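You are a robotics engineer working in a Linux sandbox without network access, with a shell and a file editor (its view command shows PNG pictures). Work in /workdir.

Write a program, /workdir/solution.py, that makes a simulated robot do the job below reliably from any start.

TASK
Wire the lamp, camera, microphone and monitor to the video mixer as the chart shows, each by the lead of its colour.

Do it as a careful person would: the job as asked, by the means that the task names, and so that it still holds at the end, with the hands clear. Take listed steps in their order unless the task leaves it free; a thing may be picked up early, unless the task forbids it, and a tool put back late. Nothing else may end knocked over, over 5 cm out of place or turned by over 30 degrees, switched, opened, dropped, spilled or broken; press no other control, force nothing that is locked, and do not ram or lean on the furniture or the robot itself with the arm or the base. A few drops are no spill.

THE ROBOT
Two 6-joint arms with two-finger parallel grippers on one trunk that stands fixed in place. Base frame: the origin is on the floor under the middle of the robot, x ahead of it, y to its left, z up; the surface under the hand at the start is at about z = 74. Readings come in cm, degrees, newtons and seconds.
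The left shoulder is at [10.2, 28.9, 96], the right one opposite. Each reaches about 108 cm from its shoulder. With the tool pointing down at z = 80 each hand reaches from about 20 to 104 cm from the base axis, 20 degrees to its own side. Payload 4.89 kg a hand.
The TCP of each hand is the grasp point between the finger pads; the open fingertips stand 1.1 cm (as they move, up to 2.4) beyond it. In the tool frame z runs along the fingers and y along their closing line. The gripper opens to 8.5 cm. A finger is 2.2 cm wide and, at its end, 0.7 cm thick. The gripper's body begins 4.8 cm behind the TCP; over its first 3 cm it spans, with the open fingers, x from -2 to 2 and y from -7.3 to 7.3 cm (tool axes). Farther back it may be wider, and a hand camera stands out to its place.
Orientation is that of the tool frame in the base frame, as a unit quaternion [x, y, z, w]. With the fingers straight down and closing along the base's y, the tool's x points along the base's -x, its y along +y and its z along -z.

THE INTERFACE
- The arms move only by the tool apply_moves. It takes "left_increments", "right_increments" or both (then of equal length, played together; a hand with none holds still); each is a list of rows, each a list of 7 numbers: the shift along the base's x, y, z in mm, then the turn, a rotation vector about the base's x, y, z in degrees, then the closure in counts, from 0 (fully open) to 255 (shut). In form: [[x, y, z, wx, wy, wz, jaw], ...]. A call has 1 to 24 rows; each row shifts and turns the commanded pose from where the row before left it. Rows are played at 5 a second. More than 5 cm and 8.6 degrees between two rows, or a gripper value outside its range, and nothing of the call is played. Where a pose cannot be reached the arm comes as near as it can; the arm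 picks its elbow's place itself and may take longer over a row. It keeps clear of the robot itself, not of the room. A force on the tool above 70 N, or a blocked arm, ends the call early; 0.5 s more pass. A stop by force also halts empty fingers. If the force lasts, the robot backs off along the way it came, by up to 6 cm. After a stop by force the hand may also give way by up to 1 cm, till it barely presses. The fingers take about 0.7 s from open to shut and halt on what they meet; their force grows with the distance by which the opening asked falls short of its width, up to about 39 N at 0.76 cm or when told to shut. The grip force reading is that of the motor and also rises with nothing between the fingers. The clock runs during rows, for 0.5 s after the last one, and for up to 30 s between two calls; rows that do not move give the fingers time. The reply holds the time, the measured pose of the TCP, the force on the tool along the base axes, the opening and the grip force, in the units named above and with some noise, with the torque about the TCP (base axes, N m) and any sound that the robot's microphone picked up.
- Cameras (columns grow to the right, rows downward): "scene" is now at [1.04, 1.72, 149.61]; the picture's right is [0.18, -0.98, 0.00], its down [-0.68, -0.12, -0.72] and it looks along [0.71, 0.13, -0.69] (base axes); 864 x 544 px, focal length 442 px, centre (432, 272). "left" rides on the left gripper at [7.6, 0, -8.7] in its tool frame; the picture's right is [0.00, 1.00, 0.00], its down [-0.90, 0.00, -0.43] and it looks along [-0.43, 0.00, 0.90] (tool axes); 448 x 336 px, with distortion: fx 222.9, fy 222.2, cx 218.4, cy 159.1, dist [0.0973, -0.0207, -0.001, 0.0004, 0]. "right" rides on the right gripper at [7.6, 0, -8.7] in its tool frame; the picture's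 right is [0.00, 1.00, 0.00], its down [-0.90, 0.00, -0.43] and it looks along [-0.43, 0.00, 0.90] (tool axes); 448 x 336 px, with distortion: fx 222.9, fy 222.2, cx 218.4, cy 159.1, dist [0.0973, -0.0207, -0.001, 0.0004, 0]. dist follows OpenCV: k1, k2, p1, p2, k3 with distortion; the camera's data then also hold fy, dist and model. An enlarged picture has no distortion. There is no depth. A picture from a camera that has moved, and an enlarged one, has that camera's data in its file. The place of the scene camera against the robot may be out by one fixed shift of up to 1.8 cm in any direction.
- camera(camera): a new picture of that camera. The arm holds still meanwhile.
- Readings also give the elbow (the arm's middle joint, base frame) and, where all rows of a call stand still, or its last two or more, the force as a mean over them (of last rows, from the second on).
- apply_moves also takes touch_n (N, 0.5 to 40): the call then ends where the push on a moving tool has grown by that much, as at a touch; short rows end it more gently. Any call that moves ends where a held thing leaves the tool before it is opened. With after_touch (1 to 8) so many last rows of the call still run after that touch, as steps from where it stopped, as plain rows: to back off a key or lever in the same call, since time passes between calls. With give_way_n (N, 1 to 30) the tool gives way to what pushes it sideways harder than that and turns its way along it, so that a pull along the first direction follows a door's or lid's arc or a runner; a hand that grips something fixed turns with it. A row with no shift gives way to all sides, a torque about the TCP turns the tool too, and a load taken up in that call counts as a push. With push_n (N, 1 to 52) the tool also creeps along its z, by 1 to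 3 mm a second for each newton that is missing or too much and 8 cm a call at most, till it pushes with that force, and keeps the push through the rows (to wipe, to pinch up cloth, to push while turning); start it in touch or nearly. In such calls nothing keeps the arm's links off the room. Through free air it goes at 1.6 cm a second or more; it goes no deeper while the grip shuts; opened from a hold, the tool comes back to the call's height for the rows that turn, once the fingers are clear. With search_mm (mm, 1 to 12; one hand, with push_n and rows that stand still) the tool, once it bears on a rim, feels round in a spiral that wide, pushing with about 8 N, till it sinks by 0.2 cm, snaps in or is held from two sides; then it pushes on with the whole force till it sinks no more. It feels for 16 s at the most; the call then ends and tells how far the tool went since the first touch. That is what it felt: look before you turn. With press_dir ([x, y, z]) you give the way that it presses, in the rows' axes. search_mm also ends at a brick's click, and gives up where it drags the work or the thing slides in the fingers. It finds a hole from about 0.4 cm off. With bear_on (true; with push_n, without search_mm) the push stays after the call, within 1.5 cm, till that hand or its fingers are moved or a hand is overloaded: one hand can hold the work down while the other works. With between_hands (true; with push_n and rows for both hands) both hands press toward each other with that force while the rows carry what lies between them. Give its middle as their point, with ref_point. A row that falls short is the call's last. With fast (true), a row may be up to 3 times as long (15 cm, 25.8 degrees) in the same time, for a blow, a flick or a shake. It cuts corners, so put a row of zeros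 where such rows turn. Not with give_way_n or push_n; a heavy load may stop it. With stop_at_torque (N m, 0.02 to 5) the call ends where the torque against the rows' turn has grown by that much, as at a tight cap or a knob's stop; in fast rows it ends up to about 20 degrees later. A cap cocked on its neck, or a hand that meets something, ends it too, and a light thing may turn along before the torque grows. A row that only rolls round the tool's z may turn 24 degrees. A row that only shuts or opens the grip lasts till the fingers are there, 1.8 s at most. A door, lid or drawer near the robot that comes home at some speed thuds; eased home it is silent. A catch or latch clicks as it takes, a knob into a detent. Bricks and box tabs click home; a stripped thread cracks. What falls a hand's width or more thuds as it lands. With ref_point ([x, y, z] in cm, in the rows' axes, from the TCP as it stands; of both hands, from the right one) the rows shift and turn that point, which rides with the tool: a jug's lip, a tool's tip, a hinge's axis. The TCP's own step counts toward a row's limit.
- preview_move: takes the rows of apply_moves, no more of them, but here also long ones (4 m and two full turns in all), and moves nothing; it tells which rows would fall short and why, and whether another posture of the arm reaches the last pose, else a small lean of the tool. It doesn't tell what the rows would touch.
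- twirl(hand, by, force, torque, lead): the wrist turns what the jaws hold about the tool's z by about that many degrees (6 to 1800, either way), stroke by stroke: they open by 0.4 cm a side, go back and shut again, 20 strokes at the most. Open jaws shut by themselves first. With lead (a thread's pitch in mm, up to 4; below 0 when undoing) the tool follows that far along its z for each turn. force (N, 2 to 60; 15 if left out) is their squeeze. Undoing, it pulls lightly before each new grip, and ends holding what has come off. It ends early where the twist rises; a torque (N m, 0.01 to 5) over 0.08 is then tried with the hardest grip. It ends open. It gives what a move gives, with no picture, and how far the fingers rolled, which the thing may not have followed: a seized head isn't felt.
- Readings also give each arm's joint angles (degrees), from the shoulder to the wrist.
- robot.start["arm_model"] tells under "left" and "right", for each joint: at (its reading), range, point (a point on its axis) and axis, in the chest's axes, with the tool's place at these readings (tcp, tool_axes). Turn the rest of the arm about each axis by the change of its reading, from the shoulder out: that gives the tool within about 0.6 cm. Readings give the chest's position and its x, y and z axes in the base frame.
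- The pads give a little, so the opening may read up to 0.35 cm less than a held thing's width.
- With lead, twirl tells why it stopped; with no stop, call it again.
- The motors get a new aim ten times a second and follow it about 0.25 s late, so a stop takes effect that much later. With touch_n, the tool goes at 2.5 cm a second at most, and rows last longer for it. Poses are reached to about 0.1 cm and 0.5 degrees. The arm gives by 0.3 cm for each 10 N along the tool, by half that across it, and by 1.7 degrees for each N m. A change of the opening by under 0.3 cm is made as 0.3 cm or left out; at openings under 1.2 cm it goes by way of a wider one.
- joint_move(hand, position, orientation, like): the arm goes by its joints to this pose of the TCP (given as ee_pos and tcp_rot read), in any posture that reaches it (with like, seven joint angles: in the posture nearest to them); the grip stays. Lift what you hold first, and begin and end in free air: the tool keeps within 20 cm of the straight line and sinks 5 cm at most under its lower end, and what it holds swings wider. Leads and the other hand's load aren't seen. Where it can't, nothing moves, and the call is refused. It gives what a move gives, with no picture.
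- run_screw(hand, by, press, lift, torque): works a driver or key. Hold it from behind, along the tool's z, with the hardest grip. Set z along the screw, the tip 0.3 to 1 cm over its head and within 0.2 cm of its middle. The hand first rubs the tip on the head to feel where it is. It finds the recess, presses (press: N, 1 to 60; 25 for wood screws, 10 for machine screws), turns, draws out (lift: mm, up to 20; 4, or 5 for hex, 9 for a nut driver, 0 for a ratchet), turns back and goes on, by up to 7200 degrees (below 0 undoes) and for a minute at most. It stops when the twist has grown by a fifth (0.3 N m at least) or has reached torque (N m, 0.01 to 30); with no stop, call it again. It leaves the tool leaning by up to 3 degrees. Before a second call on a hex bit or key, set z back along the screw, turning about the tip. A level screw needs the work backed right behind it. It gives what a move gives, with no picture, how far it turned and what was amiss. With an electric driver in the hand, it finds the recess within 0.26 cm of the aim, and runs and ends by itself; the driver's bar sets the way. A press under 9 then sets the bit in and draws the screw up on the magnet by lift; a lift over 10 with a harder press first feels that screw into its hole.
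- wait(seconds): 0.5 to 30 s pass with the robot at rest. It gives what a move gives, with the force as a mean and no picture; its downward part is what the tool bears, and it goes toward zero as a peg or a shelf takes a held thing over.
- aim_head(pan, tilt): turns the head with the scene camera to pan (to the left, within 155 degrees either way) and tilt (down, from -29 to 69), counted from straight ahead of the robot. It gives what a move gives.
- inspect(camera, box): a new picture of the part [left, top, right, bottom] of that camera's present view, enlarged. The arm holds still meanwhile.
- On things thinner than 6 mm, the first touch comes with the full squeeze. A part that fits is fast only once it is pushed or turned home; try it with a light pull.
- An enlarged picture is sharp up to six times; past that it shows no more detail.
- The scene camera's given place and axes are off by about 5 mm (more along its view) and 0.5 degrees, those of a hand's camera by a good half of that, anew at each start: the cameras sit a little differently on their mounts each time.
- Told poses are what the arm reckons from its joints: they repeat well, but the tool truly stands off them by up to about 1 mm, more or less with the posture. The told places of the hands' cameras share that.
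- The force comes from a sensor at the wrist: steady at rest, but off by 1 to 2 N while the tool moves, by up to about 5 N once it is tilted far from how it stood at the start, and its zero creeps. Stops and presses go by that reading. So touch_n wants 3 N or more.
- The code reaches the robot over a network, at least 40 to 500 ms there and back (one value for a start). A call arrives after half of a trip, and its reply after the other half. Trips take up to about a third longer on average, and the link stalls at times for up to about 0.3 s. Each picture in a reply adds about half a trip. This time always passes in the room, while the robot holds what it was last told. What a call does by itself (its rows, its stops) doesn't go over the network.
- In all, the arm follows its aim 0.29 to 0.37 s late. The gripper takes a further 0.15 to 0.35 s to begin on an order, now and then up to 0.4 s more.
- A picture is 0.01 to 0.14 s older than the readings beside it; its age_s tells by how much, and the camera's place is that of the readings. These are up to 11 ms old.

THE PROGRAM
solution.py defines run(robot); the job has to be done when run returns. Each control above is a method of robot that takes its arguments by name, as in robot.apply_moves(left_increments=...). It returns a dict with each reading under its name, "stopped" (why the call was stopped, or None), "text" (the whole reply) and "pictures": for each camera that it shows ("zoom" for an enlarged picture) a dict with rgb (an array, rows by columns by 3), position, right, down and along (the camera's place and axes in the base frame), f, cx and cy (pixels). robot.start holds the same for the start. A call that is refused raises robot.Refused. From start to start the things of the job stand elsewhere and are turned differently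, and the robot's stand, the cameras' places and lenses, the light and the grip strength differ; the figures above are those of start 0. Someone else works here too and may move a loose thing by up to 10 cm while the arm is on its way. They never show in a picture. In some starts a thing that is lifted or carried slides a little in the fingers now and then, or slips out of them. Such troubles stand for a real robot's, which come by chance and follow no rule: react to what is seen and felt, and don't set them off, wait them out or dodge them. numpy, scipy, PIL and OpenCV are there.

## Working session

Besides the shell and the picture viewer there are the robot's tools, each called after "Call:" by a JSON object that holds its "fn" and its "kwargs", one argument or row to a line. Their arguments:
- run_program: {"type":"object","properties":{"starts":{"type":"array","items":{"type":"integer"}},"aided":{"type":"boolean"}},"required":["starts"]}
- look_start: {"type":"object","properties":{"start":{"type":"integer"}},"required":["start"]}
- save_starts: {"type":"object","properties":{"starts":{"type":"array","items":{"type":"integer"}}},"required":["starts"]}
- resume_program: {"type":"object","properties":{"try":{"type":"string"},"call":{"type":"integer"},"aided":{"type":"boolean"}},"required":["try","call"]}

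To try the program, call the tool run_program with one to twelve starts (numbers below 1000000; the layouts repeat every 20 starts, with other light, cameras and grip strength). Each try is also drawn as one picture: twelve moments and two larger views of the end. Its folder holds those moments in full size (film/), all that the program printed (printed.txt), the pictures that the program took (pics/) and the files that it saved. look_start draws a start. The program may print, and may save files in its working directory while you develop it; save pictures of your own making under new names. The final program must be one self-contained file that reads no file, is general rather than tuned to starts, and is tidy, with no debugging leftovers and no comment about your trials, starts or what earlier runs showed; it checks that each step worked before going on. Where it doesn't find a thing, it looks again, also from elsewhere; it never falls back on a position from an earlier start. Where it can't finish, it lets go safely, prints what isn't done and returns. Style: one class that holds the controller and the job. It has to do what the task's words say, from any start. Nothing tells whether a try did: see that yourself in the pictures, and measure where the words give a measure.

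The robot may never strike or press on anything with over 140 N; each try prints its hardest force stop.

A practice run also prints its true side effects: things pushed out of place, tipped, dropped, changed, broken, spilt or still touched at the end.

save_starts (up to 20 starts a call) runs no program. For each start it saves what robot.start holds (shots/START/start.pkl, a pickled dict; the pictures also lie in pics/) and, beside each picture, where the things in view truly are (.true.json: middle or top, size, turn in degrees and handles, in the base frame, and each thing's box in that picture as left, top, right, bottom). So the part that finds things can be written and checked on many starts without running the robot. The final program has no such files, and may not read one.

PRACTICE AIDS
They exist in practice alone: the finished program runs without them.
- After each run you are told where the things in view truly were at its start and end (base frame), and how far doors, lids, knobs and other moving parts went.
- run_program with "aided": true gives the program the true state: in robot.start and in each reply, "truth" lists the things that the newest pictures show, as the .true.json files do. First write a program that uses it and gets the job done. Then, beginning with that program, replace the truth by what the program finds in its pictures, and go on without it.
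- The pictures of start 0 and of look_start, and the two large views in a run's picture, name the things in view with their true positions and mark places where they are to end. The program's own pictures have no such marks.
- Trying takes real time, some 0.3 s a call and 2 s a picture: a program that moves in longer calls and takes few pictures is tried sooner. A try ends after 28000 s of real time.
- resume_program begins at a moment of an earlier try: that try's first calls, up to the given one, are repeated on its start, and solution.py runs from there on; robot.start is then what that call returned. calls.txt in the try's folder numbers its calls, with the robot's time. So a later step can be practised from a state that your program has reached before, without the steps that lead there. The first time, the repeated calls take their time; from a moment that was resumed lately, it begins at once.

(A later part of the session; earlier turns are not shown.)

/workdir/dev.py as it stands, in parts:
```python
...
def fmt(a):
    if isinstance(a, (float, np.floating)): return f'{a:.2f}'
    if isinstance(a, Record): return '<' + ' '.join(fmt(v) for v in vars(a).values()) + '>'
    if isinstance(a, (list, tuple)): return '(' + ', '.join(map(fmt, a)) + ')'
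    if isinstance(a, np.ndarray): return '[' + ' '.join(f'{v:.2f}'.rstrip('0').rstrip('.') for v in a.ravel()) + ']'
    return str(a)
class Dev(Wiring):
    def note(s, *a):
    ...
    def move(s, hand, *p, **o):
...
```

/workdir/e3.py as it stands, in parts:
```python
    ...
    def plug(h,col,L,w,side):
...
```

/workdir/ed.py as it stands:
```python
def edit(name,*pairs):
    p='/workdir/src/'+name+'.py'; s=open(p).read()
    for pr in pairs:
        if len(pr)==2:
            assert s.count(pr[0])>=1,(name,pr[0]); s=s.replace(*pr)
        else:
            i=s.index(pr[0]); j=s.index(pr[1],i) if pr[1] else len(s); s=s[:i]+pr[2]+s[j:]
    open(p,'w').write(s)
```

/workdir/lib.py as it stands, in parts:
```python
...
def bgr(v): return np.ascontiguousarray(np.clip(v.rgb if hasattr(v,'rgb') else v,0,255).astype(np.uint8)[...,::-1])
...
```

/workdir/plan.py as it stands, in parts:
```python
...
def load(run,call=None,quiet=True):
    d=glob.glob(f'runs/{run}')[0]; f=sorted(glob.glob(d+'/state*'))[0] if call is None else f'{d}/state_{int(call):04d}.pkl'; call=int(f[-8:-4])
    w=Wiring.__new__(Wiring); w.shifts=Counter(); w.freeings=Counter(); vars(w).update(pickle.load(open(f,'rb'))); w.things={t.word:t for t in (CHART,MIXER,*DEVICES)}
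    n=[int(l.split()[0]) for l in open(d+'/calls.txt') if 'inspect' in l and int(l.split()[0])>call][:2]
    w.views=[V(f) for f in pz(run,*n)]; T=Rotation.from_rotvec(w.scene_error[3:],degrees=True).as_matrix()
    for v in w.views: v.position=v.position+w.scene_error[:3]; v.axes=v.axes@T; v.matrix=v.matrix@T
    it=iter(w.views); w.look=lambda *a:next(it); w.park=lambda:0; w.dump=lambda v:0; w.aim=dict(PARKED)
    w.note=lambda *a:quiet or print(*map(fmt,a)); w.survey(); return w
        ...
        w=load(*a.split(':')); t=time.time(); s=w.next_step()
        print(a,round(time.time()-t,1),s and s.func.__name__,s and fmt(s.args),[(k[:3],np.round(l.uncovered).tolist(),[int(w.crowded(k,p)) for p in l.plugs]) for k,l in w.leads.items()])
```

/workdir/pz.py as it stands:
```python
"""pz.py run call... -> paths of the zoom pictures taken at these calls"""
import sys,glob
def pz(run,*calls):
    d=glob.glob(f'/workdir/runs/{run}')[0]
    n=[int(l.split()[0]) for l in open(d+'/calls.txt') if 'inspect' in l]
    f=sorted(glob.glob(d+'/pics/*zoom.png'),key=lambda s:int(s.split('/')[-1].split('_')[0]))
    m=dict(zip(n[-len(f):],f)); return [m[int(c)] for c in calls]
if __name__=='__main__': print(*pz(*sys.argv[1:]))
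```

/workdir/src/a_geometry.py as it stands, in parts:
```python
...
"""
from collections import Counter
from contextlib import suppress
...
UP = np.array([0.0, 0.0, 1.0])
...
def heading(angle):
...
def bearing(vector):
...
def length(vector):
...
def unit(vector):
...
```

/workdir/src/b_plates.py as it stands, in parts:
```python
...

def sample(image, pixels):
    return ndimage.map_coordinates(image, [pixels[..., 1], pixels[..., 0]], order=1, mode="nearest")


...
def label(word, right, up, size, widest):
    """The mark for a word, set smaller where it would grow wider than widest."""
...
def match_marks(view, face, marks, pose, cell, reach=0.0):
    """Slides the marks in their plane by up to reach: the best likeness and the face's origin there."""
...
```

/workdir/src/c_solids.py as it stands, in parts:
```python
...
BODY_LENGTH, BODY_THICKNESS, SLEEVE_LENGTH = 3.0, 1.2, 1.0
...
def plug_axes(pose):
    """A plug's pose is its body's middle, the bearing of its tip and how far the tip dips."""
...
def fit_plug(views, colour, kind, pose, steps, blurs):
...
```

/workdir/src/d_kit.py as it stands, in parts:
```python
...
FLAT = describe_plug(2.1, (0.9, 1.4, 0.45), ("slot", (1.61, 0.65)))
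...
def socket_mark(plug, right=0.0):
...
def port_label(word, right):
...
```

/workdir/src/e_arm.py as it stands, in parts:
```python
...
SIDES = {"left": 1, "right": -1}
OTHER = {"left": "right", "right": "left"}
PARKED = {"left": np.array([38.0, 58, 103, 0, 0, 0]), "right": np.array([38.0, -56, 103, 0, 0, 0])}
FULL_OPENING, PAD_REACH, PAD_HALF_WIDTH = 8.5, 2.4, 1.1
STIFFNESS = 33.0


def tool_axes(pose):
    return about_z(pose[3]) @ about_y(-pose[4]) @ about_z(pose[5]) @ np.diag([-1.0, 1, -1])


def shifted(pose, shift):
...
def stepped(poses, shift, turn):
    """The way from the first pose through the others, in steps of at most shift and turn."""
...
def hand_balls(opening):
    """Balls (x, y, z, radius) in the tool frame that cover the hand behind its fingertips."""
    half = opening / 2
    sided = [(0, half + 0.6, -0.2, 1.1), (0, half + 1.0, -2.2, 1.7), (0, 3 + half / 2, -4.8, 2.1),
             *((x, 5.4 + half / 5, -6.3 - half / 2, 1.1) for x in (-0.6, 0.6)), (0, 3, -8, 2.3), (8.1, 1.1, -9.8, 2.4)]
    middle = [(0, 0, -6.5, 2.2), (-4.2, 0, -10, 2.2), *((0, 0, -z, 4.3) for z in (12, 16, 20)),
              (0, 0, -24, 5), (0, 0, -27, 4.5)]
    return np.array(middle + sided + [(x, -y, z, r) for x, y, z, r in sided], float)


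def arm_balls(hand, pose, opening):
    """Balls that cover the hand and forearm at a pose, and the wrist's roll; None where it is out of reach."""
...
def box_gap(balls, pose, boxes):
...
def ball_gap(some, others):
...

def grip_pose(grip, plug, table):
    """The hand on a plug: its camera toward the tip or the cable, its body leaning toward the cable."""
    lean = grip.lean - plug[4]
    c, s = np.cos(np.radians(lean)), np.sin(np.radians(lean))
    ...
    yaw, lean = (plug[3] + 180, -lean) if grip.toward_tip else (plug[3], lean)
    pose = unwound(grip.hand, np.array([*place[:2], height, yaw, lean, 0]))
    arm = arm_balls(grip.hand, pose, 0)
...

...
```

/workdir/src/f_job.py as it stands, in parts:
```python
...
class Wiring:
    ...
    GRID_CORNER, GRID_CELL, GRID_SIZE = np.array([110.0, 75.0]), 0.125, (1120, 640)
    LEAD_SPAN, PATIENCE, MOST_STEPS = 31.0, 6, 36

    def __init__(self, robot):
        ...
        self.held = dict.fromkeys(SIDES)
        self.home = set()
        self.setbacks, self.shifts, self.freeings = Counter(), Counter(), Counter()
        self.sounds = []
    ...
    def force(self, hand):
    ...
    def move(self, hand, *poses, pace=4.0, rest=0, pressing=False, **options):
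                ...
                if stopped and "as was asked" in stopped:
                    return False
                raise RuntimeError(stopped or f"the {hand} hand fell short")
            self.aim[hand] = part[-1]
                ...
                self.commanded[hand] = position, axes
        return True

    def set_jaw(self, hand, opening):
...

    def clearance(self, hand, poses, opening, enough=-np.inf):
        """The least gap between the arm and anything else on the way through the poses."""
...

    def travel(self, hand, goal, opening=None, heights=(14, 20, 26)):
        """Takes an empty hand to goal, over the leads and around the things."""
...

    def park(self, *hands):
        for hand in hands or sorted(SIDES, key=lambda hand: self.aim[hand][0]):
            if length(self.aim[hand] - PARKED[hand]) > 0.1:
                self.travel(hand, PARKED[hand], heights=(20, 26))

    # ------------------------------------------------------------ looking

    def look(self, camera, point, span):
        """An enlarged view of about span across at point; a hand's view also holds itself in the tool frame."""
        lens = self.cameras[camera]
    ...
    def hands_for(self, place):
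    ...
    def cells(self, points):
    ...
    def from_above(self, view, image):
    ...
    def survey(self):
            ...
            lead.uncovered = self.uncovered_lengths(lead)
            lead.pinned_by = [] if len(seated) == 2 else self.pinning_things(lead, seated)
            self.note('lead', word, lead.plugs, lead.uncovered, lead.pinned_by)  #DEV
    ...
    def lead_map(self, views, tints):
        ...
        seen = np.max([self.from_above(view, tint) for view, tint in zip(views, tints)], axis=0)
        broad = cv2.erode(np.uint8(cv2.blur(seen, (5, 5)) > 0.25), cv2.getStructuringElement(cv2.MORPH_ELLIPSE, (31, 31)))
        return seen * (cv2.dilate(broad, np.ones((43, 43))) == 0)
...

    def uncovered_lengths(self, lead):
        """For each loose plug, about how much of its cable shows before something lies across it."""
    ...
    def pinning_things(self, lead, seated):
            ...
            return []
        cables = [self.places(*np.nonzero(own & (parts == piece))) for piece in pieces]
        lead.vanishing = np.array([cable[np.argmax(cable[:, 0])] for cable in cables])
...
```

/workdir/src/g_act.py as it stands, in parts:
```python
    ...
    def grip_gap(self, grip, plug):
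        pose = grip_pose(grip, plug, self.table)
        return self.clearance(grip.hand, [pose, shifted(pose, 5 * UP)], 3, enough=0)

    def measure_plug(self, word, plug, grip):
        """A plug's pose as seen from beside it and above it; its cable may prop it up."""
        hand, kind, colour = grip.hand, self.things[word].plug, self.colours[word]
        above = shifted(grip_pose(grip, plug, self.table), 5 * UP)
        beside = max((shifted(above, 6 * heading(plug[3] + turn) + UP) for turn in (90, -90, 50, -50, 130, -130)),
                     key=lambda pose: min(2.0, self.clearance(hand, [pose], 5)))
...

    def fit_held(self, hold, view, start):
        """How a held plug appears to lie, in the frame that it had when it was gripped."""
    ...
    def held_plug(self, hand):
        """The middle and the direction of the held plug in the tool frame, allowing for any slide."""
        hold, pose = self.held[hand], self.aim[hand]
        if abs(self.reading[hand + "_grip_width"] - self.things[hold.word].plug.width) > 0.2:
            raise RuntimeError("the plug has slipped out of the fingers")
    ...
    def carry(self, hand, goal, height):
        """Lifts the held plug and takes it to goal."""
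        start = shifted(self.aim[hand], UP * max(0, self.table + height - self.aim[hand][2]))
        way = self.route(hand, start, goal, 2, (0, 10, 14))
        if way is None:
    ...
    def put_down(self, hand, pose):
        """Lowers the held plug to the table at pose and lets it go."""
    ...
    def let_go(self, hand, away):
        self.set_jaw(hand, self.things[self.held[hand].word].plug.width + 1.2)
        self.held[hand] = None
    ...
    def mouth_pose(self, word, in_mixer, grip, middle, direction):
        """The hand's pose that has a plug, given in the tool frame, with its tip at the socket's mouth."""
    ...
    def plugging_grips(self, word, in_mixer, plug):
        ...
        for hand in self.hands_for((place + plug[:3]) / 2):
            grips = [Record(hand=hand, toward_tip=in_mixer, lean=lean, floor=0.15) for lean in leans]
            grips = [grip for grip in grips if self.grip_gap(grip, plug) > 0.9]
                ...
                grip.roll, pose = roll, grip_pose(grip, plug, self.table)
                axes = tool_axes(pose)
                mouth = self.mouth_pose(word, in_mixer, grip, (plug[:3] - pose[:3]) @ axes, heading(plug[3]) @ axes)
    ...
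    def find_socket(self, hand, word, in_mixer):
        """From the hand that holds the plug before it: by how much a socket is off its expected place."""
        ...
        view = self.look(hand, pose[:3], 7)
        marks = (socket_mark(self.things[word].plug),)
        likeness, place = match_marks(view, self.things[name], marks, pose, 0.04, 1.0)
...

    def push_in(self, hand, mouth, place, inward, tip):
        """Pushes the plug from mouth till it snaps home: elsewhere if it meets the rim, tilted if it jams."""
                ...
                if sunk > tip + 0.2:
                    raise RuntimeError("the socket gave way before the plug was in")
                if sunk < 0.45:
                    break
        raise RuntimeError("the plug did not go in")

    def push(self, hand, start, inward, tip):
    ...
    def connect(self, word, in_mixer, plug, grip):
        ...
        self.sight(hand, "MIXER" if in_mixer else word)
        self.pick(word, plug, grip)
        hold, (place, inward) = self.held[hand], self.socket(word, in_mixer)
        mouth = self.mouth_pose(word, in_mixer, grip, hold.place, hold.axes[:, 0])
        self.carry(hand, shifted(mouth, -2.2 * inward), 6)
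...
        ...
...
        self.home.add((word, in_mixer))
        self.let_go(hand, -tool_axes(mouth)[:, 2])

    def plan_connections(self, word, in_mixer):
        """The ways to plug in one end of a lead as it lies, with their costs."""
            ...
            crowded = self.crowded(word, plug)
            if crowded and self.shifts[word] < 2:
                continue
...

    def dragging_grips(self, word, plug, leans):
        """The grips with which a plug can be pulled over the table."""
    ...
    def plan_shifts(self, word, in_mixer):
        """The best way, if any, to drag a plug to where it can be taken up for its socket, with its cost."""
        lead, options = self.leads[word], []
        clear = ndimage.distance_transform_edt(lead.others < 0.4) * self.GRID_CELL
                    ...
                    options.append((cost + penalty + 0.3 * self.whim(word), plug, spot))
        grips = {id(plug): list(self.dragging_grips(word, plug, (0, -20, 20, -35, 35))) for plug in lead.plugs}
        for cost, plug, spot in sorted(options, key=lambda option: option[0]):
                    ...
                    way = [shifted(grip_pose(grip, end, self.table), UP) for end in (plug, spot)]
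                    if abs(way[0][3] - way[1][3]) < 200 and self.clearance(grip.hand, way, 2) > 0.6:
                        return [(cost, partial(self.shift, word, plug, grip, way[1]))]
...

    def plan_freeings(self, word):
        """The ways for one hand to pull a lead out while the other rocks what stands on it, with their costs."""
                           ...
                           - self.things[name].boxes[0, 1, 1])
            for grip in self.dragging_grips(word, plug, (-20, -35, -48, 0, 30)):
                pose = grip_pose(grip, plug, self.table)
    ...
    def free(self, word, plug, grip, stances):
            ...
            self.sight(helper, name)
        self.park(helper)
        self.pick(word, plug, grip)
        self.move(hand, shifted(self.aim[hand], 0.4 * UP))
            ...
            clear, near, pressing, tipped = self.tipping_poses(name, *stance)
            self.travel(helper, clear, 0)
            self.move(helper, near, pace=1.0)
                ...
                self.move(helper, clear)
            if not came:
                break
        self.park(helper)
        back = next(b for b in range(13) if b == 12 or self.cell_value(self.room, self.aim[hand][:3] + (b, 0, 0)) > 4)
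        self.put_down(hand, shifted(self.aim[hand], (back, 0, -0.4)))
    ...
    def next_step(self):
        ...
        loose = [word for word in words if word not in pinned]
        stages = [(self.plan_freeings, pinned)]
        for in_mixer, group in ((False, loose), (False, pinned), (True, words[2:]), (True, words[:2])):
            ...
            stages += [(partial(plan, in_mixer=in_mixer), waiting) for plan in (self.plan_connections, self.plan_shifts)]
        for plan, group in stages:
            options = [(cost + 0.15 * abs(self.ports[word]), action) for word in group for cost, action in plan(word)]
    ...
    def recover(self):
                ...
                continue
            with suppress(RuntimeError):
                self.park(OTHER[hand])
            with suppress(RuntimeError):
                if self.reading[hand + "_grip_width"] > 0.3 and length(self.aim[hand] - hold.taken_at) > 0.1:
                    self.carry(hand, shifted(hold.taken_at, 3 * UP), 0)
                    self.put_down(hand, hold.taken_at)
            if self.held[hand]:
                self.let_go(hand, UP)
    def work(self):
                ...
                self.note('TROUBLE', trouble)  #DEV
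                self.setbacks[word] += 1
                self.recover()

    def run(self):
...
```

```bash
cd /workdir && python - <<'EOF'
from ed import edit
edit('a_geometry',("from collections import Counter","from collections import Counter, namedtuple"))
edit('e_arm',("STIFFNESS = 33.0\n",'''STIFFNESS = 33.0

# A grip on a lying plug: the hand's camera is toward the tip or the cable, its body leans toward the cable,
# the fingers end floor above the table and are turned off the plug's line by skew. Roll is for plugging in.
Grip = namedtuple("Grip", "hand toward_tip lean floor skew roll", defaults=(0.15, 0, 0))
'''),
('''cover the hand behind its fingertips."""
    half = opening / 2
''','''cover the hand; the first four are the fingertips."""
    half = opening / 2
    tips = [(x, side * (half + 0.3), 1.85 - half ** 2 / 14, 0.58) for x in (-0.55, 0.55) for side in (-1, 1)]
'''),("np.array(middle + sided","np.array(tips + middle + sided"),
("def grip_pose","    pose = unwound",'''def grip_play(grip):
    """By how much the fingers must open wider than the plug."""
    return 0.8 + 4.5 * np.sin(np.radians(grip.skew)) ** 2


def grip_pose(grip, plug, table):
    """The hand's pose with its fingertips on the middle of a plug."""
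    yaw, lean = plug[3] + grip.skew, grip.lean - plug[4]
    c, s = np.cos(np.radians(lean)), np.sin(np.radians(lean))
    place = plug[:3] - PAD_REACH * s * heading(yaw)
    height = max(table, plug[2] - 0.8) + grip.floor + PAD_REACH * c + PAD_HALF_WIDTH * abs(s)
    if grip.toward_tip:
        yaw, lean = yaw + 180, -lean
'''))
edit('f_job',("    def clearance(self","    def travel(self",'''    def obstacles(self):
        """The poses and boxes of the things and of the plugs that stand in them."""
        boxes = {word: list(self.things[word].boxes) for word in self.poses}
        for word, in_mixer in self.home:
            half, out, port = self.things[word].plug.width / 2, BODY_LENGTH + SLEEVE_LENGTH, self.ports[word]
            if in_mixer:
                boxes["MIXER"].append(((-0.6, -port - half, 0), (0.6, -port + half, out)))
            else:
                boxes[word].append(((-out, -half, -0.6), (0, half, 0.6)))
        return [(self.poses[word], np.array(boxes[word])) for word in boxes]

    def clearance(self, hand, poses, opening, enough=-np.inf):
        """The least gap between the arm, with what it holds, and anything else on the way through the poses."""
        least, last_roll, obstacles = np.inf, None, self.obstacles()
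        other = arm_balls(OTHER[hand], self.aim[OTHER[hand]], round(self.opening[OTHER[hand]]))
        for pose in (poses[0], *stepped(poses, 2.0, 12)):
            arm = arm_balls(hand, pose, round(opening))
            if arm is None or abs(arm[1]) > 173 or (last_roll is not None and abs(arm[1] - last_roll) > 90):
                return -np.inf
            balls, last_roll = arm
            if hold := self.held[hand]:
                load = pose[:3] + (hold.place + np.outer((0, 2), hold.axes[:, 0])) @ tool_axes(pose).T
                balls = np.vstack([balls, np.column_stack([load, (1.2, 0.9)])])
            least = min(least, np.min(balls[4:, 2] - balls[4:, 3]) - self.table,
                        *(box_gap(balls, *obstacle) for obstacle in obstacles),
                        ball_gap(balls, other[0]) - 2 if other else np.inf)
            if least < enough:
                break
        return least

    def route(self, hand, start, goal, opening, heights):
        """Poses that lead clear of everything from start to goal, or None."""
        need = min(2.0, *(self.clearance(hand, [pose], opening) - 0.15 for pose in (start, goal)))
        if need == -np.inf:
            return None
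        ways = []
        for height, first, second in product(heights, (0, 5, 11), (0, 5, 11)):
            a, b = (shifted(pose, (-back, 0, max(0, self.table + height - pose[2])))
                    for pose, back in ((start, first), (goal, second)))
            top, halfway = max(a[2], b[2]), (a[3:] + b[3:]) / 2
            for detour, corner in enumerate((a, [*a[:3], *b[3:]], [*b[:3], *a[3:]],
                                             [a[0], b[1], top, *halfway], [b[0], a[1], top, *halfway])):
                way = np.array([start, a, corner, b, goal])
                way = way[np.append(True, length(np.diff(way, axis=0)) > 1e-6)]
                ways.append((length(np.diff(way[:, :3], axis=0)).sum() + detour, len(ways), list(way)))
        for need, (_, _, way) in product(sorted({need, min(need, 0.4)}, reverse=True), sorted(ways)):
            if self.clearance(hand, way, opening, need) >= need:
                return way[1:]
        return None

'''),
("    def park(self","    # ------------------------------------------------------------ looking",'''    def park(self, *hands):
        """Takes hands out of the scene camera's view; one that is hemmed in goes after the other."""
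        hands = hands or sorted(SIDES, key=lambda hand: self.aim[hand][0])
        for excused, hand in product((RuntimeError, ()), hands):
            if length(self.aim[hand] - PARKED[hand]) > 0.1:
                with suppress(excused):
                    self.travel(hand, PARKED[hand], heights=(20, 26, 34))

'''),
("LEAD_SPAN, PATIENCE, MOST_STEPS = 31.0, 6, 36","LEAD_SPAN, PATIENCE, MOST_STEPS = 31.0, 8, 50"),
("        self.home = set()\n","        self.home, self.unpinned, self.awkward = set(), set(), set()\n"),
("            lead.pinned_by = [] if len(seated) == 2 else self.pinning_things(lead, seated)","            lead.pinned_by = [] if word in self.unpinned or len(seated) == 2 else self.pinning_things(word, seated)"),
("    def uncovered_lengths","        cables = [self.places",'''    def piece_at(self, parts, place):
        """The number of the labelled piece that fills most of a place's surroundings, or 0."""
        column, row = self.cells(place).astype(int)
        near = parts[max(0, row - 8):row + 9, max(0, column - 8):column + 9]
        return np.argmax(np.bincount(near[near > 0], minlength=1))

    def uncovered_lengths(self, lead):
        """For each loose plug, about how much of its cable shows before something lies across it."""
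        parts, _ = ndimage.label(lead.map > 0.35, np.ones((3, 3)))
        areas = np.bincount(parts[parts > 0], minlength=1) * self.GRID_CELL ** 2
        return [areas[self.piece_at(parts, plug)] / 0.78 - 7 for plug in lead.plugs]

    def pinning_things(self, word, seated):
        """The things that stand on a lead: its cable vanishes on one side of a front foot and returns on the other."""
        lead = self.leads[word]
        own = np.uint8(lead.map > 0.35)
        crossings = cv2.dilate(own, disc(29)) & cv2.dilate(np.uint8(lead.others > 0.35), disc(7))
        parts, _ = ndimage.label(cv2.dilate(own, disc(5)) | crossings)
        ends = [self.piece_at(parts, end) for end in (*lead.plugs, *seated)]
        pieces = set(ends) - {0}
        if len(pieces) < 2:
            if np.count_nonzero(ends) == 2:
                self.unpinned.add(word)
            return []
'''),("cv2.getStructuringElement(cv2.MORPH_ELLIPSE, (31, 31))","disc(31)"))
edit('b_plates',("def sample(",'''def disc(size):
    return cv2.getStructuringElement(cv2.MORPH_ELLIPSE, (size, size))


def sample('''))
edit('g_act',("[pose, shifted(pose, 5 * UP)], 3, enough=0)","[pose, shifted(pose, 5 * UP)], 2 + grip_play(grip), enough=0)"),
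("        beside = max(","    def fit_held",'''        opening = max(5, kind.width + grip_play(grip))
        beside = max((shifted(above, 6 * heading(plug[3] + turn) + UP) for turn in (90, -90, 50, -50, 130, -130)),
                     key=lambda pose: min(2.0, self.clearance(hand, [pose], opening)))
        while self.clearance(hand, [above], opening) < 0.3 and above[2] < beside[2] + 4:
            above = shifted(above, UP)
        views = []
        for pose in (beside, above):
            self.travel(hand, pose, opening, (0, 14) if views else (14, 20, 26))
            views.append(self.look(hand, plug[:3], 10))
        flat, _ = fit_plug(views[1:], colour, kind, plug, (0.3, 0.3, 0, 8, 0), (10, 4, 1.5))
        propped, score = fit_plug(views, colour, kind, flat, (0.2, 0.2, 0.3, 5, 8), (10, 4, 1.5))
        self.note('pick', word, grip, flat - plug, 'propped', propped - flat, score)  #DEV
        return flat if abs(propped[4]) < 2.5 and propped[2] - flat[2] < 0.25 else propped, score

    def take(self, word, plug, grip, least_score=0.0):
        """Shuts the fingers on a plug, and returns how it lay."""
        hand, colour = grip.hand, self.colours[word]
        seen, score = self.measure_plug(word, plug, grip)
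        if score < least_score:
            raise RuntimeError(f"the {colour} plug does not show clearly")
        if score < 0.2:
            seen = plug
        if self.grip_gap(grip, seen) < 0:
            raise RuntimeError(f"no room for the fingers at the {colour} plug")
        pose = grip_pose(grip, seen, self.table)
        self.travel(hand, shifted(pose, 2.5 * UP), self.things[word].plug.width + grip_play(grip), (0, 14, 20))
        self.held[hand] = hold = Record(word=word, taken_at=pose, place=(seen[:3] - pose[:3]) @ tool_axes(pose),
                                        axes=tool_axes(pose).T @ plug_axes(seen))
        self.move(hand, pose, pace=0.5, rest=1, touch_n=12)
        hold.width = self.set_jaw(hand, 0)
        if hold.width < 0.3:
            raise RuntimeError(f"the fingers missed the {colour} plug")
        return seen.copy()

    def pick(self, word, plug, grip):
        """Grips a plug squarely and notes how it sits in the hand."""
        hand, kind, colour = grip.hand, self.things[word].plug, self.colours[word]
        seen = self.take(word, plug, grip, 0.3 - 0.02 * self.setbacks[word])
        hold = self.held[hand]
        if abs(hold.width - kind.width) > (0.08 if kind is FLAT else 0.2) * (1 + self.setbacks[word]):
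            raise RuntimeError(f"the fingers closed to {hold.width} cm on the {colour} plug")
        view = self.look(hand, seen[:3], 7)
        position, axes = view.tool
        seen[:3] -= axes[:, 1] * ((seen[:3] - position) @ axes[:, 1])
        seen[3] = bearing(axes[:, 1]) + (90 if grip.toward_tip else -90)
        lying, score = fit_plug([view], colour, kind, seen, [[*0.1 * heading(seen[3]), 0, 0]], (5, 2))
        hold.place, hold.axes = (lying[:3] - position) @ axes, axes.T @ plug_axes(lying)
        hold.seen = self.fit_held(hold, view, np.zeros(5))[0]
        self.note('held', hold.width, lying - seen, score, hold.place, self.force(hand))  #DEV

'''),
('''"""A plug's pose as seen from beside it and above it; its cable may prop it up."""''','''"""A plug's pose as seen from beside and above it (its cable may prop it up), and how well that fits."""'''),
("self.things[hold.word].plug.width) > 0.2:","hold.width) > 0.15:"),
("self.route(hand, start, goal, 2, (0, 10, 14))","self.route(hand, start, goal, 2, (height, 12, 16))"),
("self.things[self.held[hand].word].plug.width + 1.2)","min(FULL_OPENING, self.reading[hand + \"_grip_width\"] + 1.2))"),
("            grips = [Record(hand=hand, toward_tip=in_mixer","                axes = tool_axes(pose)",'''            fitting = [lean for lean in leans if self.grip_gap(Grip(hand, in_mixer, lean), plug) > 0.7]
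            for need, roll, lean in product((0.3, 0, -0.7), rolls, fitting):
                grip = Grip(hand, in_mixer, lean, roll=roll)
                pose = grip_pose(grip, plug, self.table)
'''),
("        marks = (socket_mark(self.things[word].plug),)","    def push_in",'''        for mark in (socket_mark(self.things[word].plug), port_label(word, 0) if in_mixer else self.marks[word][0]):
            likeness, place = match_marks(view, self.things[name], (mark,), pose, 0.04, 1.0)
            ray, shift = unit(place - view.position), place - pose[:3]
            self.note('socket', word, in_mixer, shift, likeness)  #DEV
            if likeness > 0.45:
                return shift - ray * (shift @ ray)
        raise RuntimeError(f"the socket of the {name} is not where it was seen")

'''),
("        self.carry(hand, shifted(mouth, -2.2 * inward), 6)","        self.home.add",'''        before = shifted(mouth, -2.2 * inward)
        self.carry(hand, before, 10.5 if in_mixer else 7.5)
        mouth = self.mouth_pose(word, in_mixer, grip, *self.held_plug(hand))
        offset = self.find_socket(hand, word, in_mixer)
        if not self.push_in(hand, shifted(mouth, offset), place + offset, inward, self.things[word].plug.tip):
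            self.move(hand, before, pace=1.0)
            raise RuntimeError("the plug did not go in")
'''),
('''                    return
                sunk''','''                    return True
                sunk'''),('raise RuntimeError("the socket gave way before the plug was in")','return False'),
('''                    break
        raise RuntimeError("the plug did not go in")''','''                    break
        return False'''),
("    def plan_connections(self, word, in_mixer):","    def plan_connections(self, word, in_mixer, choosy):"),
("            if crowded and self.shifts[word] < 2:","            if choosy and (crowded or word in self.awkward):"),
("    def dragging_grips","        lead, options = self.leads[word], []",'''    def dragging_grips(self, word, plug, leans, skews):
        """The grips with which a plug can be pulled over the table."""
        crowded = word in self.awkward or self.crowded(word, plug)
        for skew, toward_tip, lean, hand in product(skews, (True, False), leans, self.hands_for(plug)):
            grip = Grip(hand, toward_tip, lean, 0.5 if crowded or abs(skew) > 45 else 0.2, skew)
            if self.grip_gap(grip, plug) > (0.15 if skew else 0.5):
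                yield grip

    def plan_shifts(self, word, in_mixer, most, skews):
        """The best way, if any, to drag a plug to where it can be taken up for its socket, with its cost."""
        if self.shifts[word] >= most:
            return []
'''),
("(0, -20, 20, -35, 35))) for plug","(0, -20, 20, -35, 35), skews)) for plug"),
("                    if abs(way[0][3] - way[1][3]) < 200 and self.clearance(grip.hand, way, 2) > 0.6:","                    if abs(way[0][3] - way[1][3]) < 200 and self.clearance(grip.hand, way, 2, 0.1) > 0.1:"),
("""        self.pick(word, plug, grip)
        self.move(grip.hand, shifted(self.aim[grip.hand], 0.5 * UP), goal, pace=1.5)
        self.put_down(grip.hand, shifted(goal, -UP))
""","""        self.take(word, plug, grip)
        self.move(grip.hand, shifted(self.aim[grip.hand], 0.5 * UP))
        self.move(grip.hand, goal, pace=1.5, touch_n=6)
        self.put_down(grip.hand, shifted(self.aim[grip.hand], UP * (goal[2] - 1 - self.aim[grip.hand][2])))
        self.awkward.discard(word)
"""),
("    def plan_freeings(self, word):","    def plan_freeings(self, word, skews):"),("(-20, -35, -48, 0, 30)):","(-20, -35, -48, 0, 30), skews):"),
("""        self.park(helper)
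        self.pick(word, plug, grip)""","""        self.park(helper)
        self.take(word, plug, grip)"""),
("            self.travel(helper, clear, 0)","            self.travel(helper, clear, 0, (14, 20, 26, 34))"),
("""            if not came:
                break
        self.park(helper)
""",""),
("        stages = [(self.plan_freeings, pinned)]","        for plan, group in stages:",'''        square, slanted, crosswise = (0,), (35, -35), (65, -65, 90)
        stages = [(partial(self.plan_freeings, skews=skews), pinned) for skews in (square, slanted, crosswise)]
        for in_mixer, group in ((False, loose), (False, pinned), (True, words[2:]), (True, words[:2])):
            connect, shift = (partial(plan, in_mixer=in_mixer) for plan in (self.plan_connections, self.plan_shifts))
            plans = (partial(connect, choosy=True), partial(shift, most=2, skews=square), partial(connect, choosy=False),
                     *(partial(shift, most=6, skews=skews) for skews in (square, slanted, crosswise)))
            stages += [(plan, [word for word in group if (word, in_mixer) not in self.home]) for plan in plans]
'''),
("            with suppress(RuntimeError):\n                self.park(OTHER[hand])","            if self.held[hand]:",'''            with suppress(RuntimeError):
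                if self.reading[hand + "_grip_width"] > 0.3 and length(self.aim[hand][:3] - hold.taken_at[:3]) > 2.6:
                    self.carry(hand, shifted(hold.taken_at, 3 * UP), self.aim[hand][2] - self.table)
                    self.put_down(hand, hold.taken_at)
'''),
("                self.setbacks[word] += 1\n","                self.setbacks[word] += 1\n                self.awkward.add(word)\n"))
s=open('plan.py').read().replace("w.shifts=Counter();","w.unpinned=set(); w.awkward=set(); w.shifts=Counter();").replace("for k,l in w.leads.items()])","for k,l in w.leads.items() if 0],[(k[:3],l.pinned_by) for k,l in w.leads.items() if l.pinned_by])"); open('plan.py','w').write(s)
s=open('dev.py').read().replace("    if isinstance(a, (list, tuple))","    if isinstance(a, Grip): return '<' + ' '.join(map(fmt, a)) + '>'\n    if isinstance(a, (list, tuple))"); open('dev.py','w').write(s)
EOF
nproc; ls runs | grep -E "^02[24]" | xargs -P4 -n2 python plan.py | sort | cut -c1-230; python plan.py 024_start331:228 024_start345:362 024_start346:80 2>&1 | tail -3
```

```text
2
022_start320 3.5 free (CAMERA, [77.92 25.41 74.61 201.31 0], <right True -48 0.20 0 0>, ((CAMERA, 0, 5))) [] [('LAM', ['CAMERA']), ('CAM', ['CAMERA'])]
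022_start321 7.6 free (CAMERA, [64.96 8.35 74.57 170.7 0], <right True -20 0.20 0 0>, ((MIXER, 0, 20), (CAMERA, 0, 5))) [] [('CAM', ['MIXER', 'CAMERA'])]
022_start323 10.7 connect (CAMERA, False, [68.18 19.64 74.59 148.2 0], <left False 20 0.15 0 0>) [] [('LAM', ['LAMP'])]
022_start324 8.7 free (CAMERA, [66.45 8.1 74.61 179.35 0], <right True -35 0.20 0 0>, ((MIXER, 0, 20), (CAMERA, 0, 20))) [] [('CAM', ['MIXER', 'CAMERA'])]
022_start327 9.3 free (MIC, [68.23 -1.12 74.65 181.04 0], <left True -20 0.20 0 0>, ((MIXER, 0, 8), (MIC, 0, 20))) [] [('MIC', ['MIXER', 'MIC'])]
022_start329 0.5 connect (LAMP, False, [70.33 40.49 74.54 151.1 0], <left False 12 0.15 0 0>) [] []
024_start327 8.9 free (MIC, [68.14 -1.12 74.72 181.17 0], <left True -20 0.20 0 0>, ((MIXER, 0, 8), (MIC, 0, 20))) [] [('MIC', ['MIXER', 'MIC'])]
024_start331 0.4 connect (CAMERA, False, [58.44 18.62 74.63 179.58 0], <left False 20 0.15 0 0>) [] []
024_start340 3.0 free (CAMERA, [78.12 25.37 74.61 201.11 0], <right True -48 0.20 0 0>, ((CAMERA, 0, 5))) [] [('LAM', ['CAMERA']), ('CAM', ['CAMERA'])]
024_start345 6.9 connect (MIC, False, [65.68 11.06 74.58 148.97 0], <right False 20 0.15 0 0>) [] [('LAM', ['LAMP'])]
024_start346 0.2 connect (MONITOR, False, [62.65 -31.17 74.74 196.61 0], <right False 20 0.15 0 0>) [] []
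024_start348 5.4 free (MIC, [63.95 5.26 74.69 197.11 0], <right True -20 0.20 0 0>, ((MIXER, 0, 20), (MIC, 0, 5))) [] [('MIC', ['MIXER', 'MIC'])]
024_start352 3.1 free (MIC, [65.51 6.49 74.61 162.45 0], <right True -20 0.20 0 0>, ((MIXER, 0, 8))) [] [('LAM', ['LAMP']), ('MIC', ['MIXER'])]
024_start357 0.3 connect (MIC, False, [66.75 12.28 74.55 162.14 0], <right False 20 0.15 0 0>) [] []
024_start331:228 0.3 shift (MIC, [74.84 -3.66 74.63 115.22 0], <right True -20 0.50 65 0>, [56.5 -4.41 78.16 65 20 0]) [] []
024_start345:362 0.1 shift (CAMERA, [74.18 10.4 74.58 2.68 0], <left True 0 0.50 0 0>, [60.18 10.4 77.88 0 -0 0]) [] []
024_start346:80 0.1 connect (MIC, False, [64.63 -1.87 74.74 177.01 0], <left False 20 0.15 0 0>) [] []Traceback (most recent call last):
  File "/workdir/plan.py", line 15, in <module>
    w=load(*a.split(':')); t=time.time(); s=w.next_step()
  File "/workdir/plan.py", line 6, in load
    d=glob.glob(f'runs/{run}')[0]; f=sorted(glob.glob(d+'/state*'))[0] if call is None else f'{d}/state_{int(call):04d}.pkl'; call=int(f[-8:-4])
                                     ~~~~~~~~~~~~~~~~~~~~~~~~~~~~~~^^^
IndexError: list index out of range
```

```bash
cd /workdir && python - <<'EOF'
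from ed import edit
edit('d_kit',("((4.0, -5, 3.2), (7.0, 5, 17.5))","((4.3, -5, 3.2), (7.0, 5, 17.5))"))
edit('g_act',("self.clearance(hand, poses[:2], 0) > 0.3","self.clearance(hand, poses[:2], 0) > 0.2"))
EOF
cat > t12.py <<'EOF'
from plan import *
w=load('024_start346'); lead=w.leads['MIC']; print(w.unpinned,getattr(lead,'vanishing',0),w.poses['MIXER'])
own = np.uint8(lead.map > 0.35); cr = cv2.dilate(own, disc(29)) & cv2.dilate(np.uint8(lead.others > 0.35), disc(7))
im=bgr(np.max([w.from_above(v, v.rgb) for v in w.views],axis=0)); m=np.dstack([cr*255,own*255,np.uint8(lead.others>.35)*255])
cv2.imwrite('my/a.png',np.hstack([im[200:480,250:750],m[200:480,250:750]]))
for r in ('024_start345','022_start323','024_start352'):
    w=load(r)
    for sk in ((0,),(35,-35),(65,-65,90)):
        o=sorted(w.plan_freeings('LAMP',sk),key=lambda o:o[0]); print(r,sk,len(o),o and fmt(o[0][1].args))
        if o: break
EOF
python t12.py
```

```text
{'MONITOR', 'CAMERA', 'LAMP'} [[75.75 -2.5 ]
 [74.75 12.38]] [79.03  5.23 78.94  1.33]
024_start345 (0,) 6 (LAMP, [66.26 28.75 74.58 186.8 0], <right True -20 0.20 0 0>, ((LAMP, 0, 5)))
022_start323 (0,) 6 (LAMP, [63.82 33.61 74.59 173.17 0], <right True -20 0.20 0 0>, ((LAMP, 0, 5)))
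024_start352 (0,) 0 []
024_start352 (35, -35) 6 (LAMP, [60.16 36.9 74.61 158.51 0], <right True -20 0.20 35 0>, ((LAMP, 0, 5)))
```

View /workdir/my/a.png

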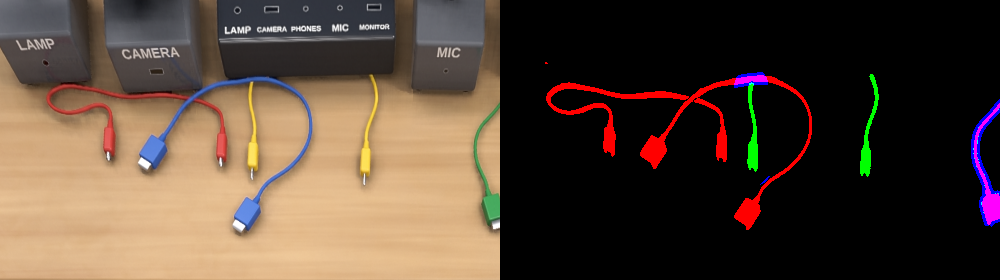

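```bash
cd /workdir && python - <<'EOF'
from ed import edit
edit('f_job',("any(aside.min() < side * (high[1] - 1.2) < aside.max() for side in (-1, 1))","aside.min() < high[1] - 1.2 and aside.max() > low[1] + 1.2"),
("its cable vanishes on one side of a front foot and returns on the other.","they lie between where its cable vanishes and where it returns."))
EOF
python build.py
```

```text
(no output)
```

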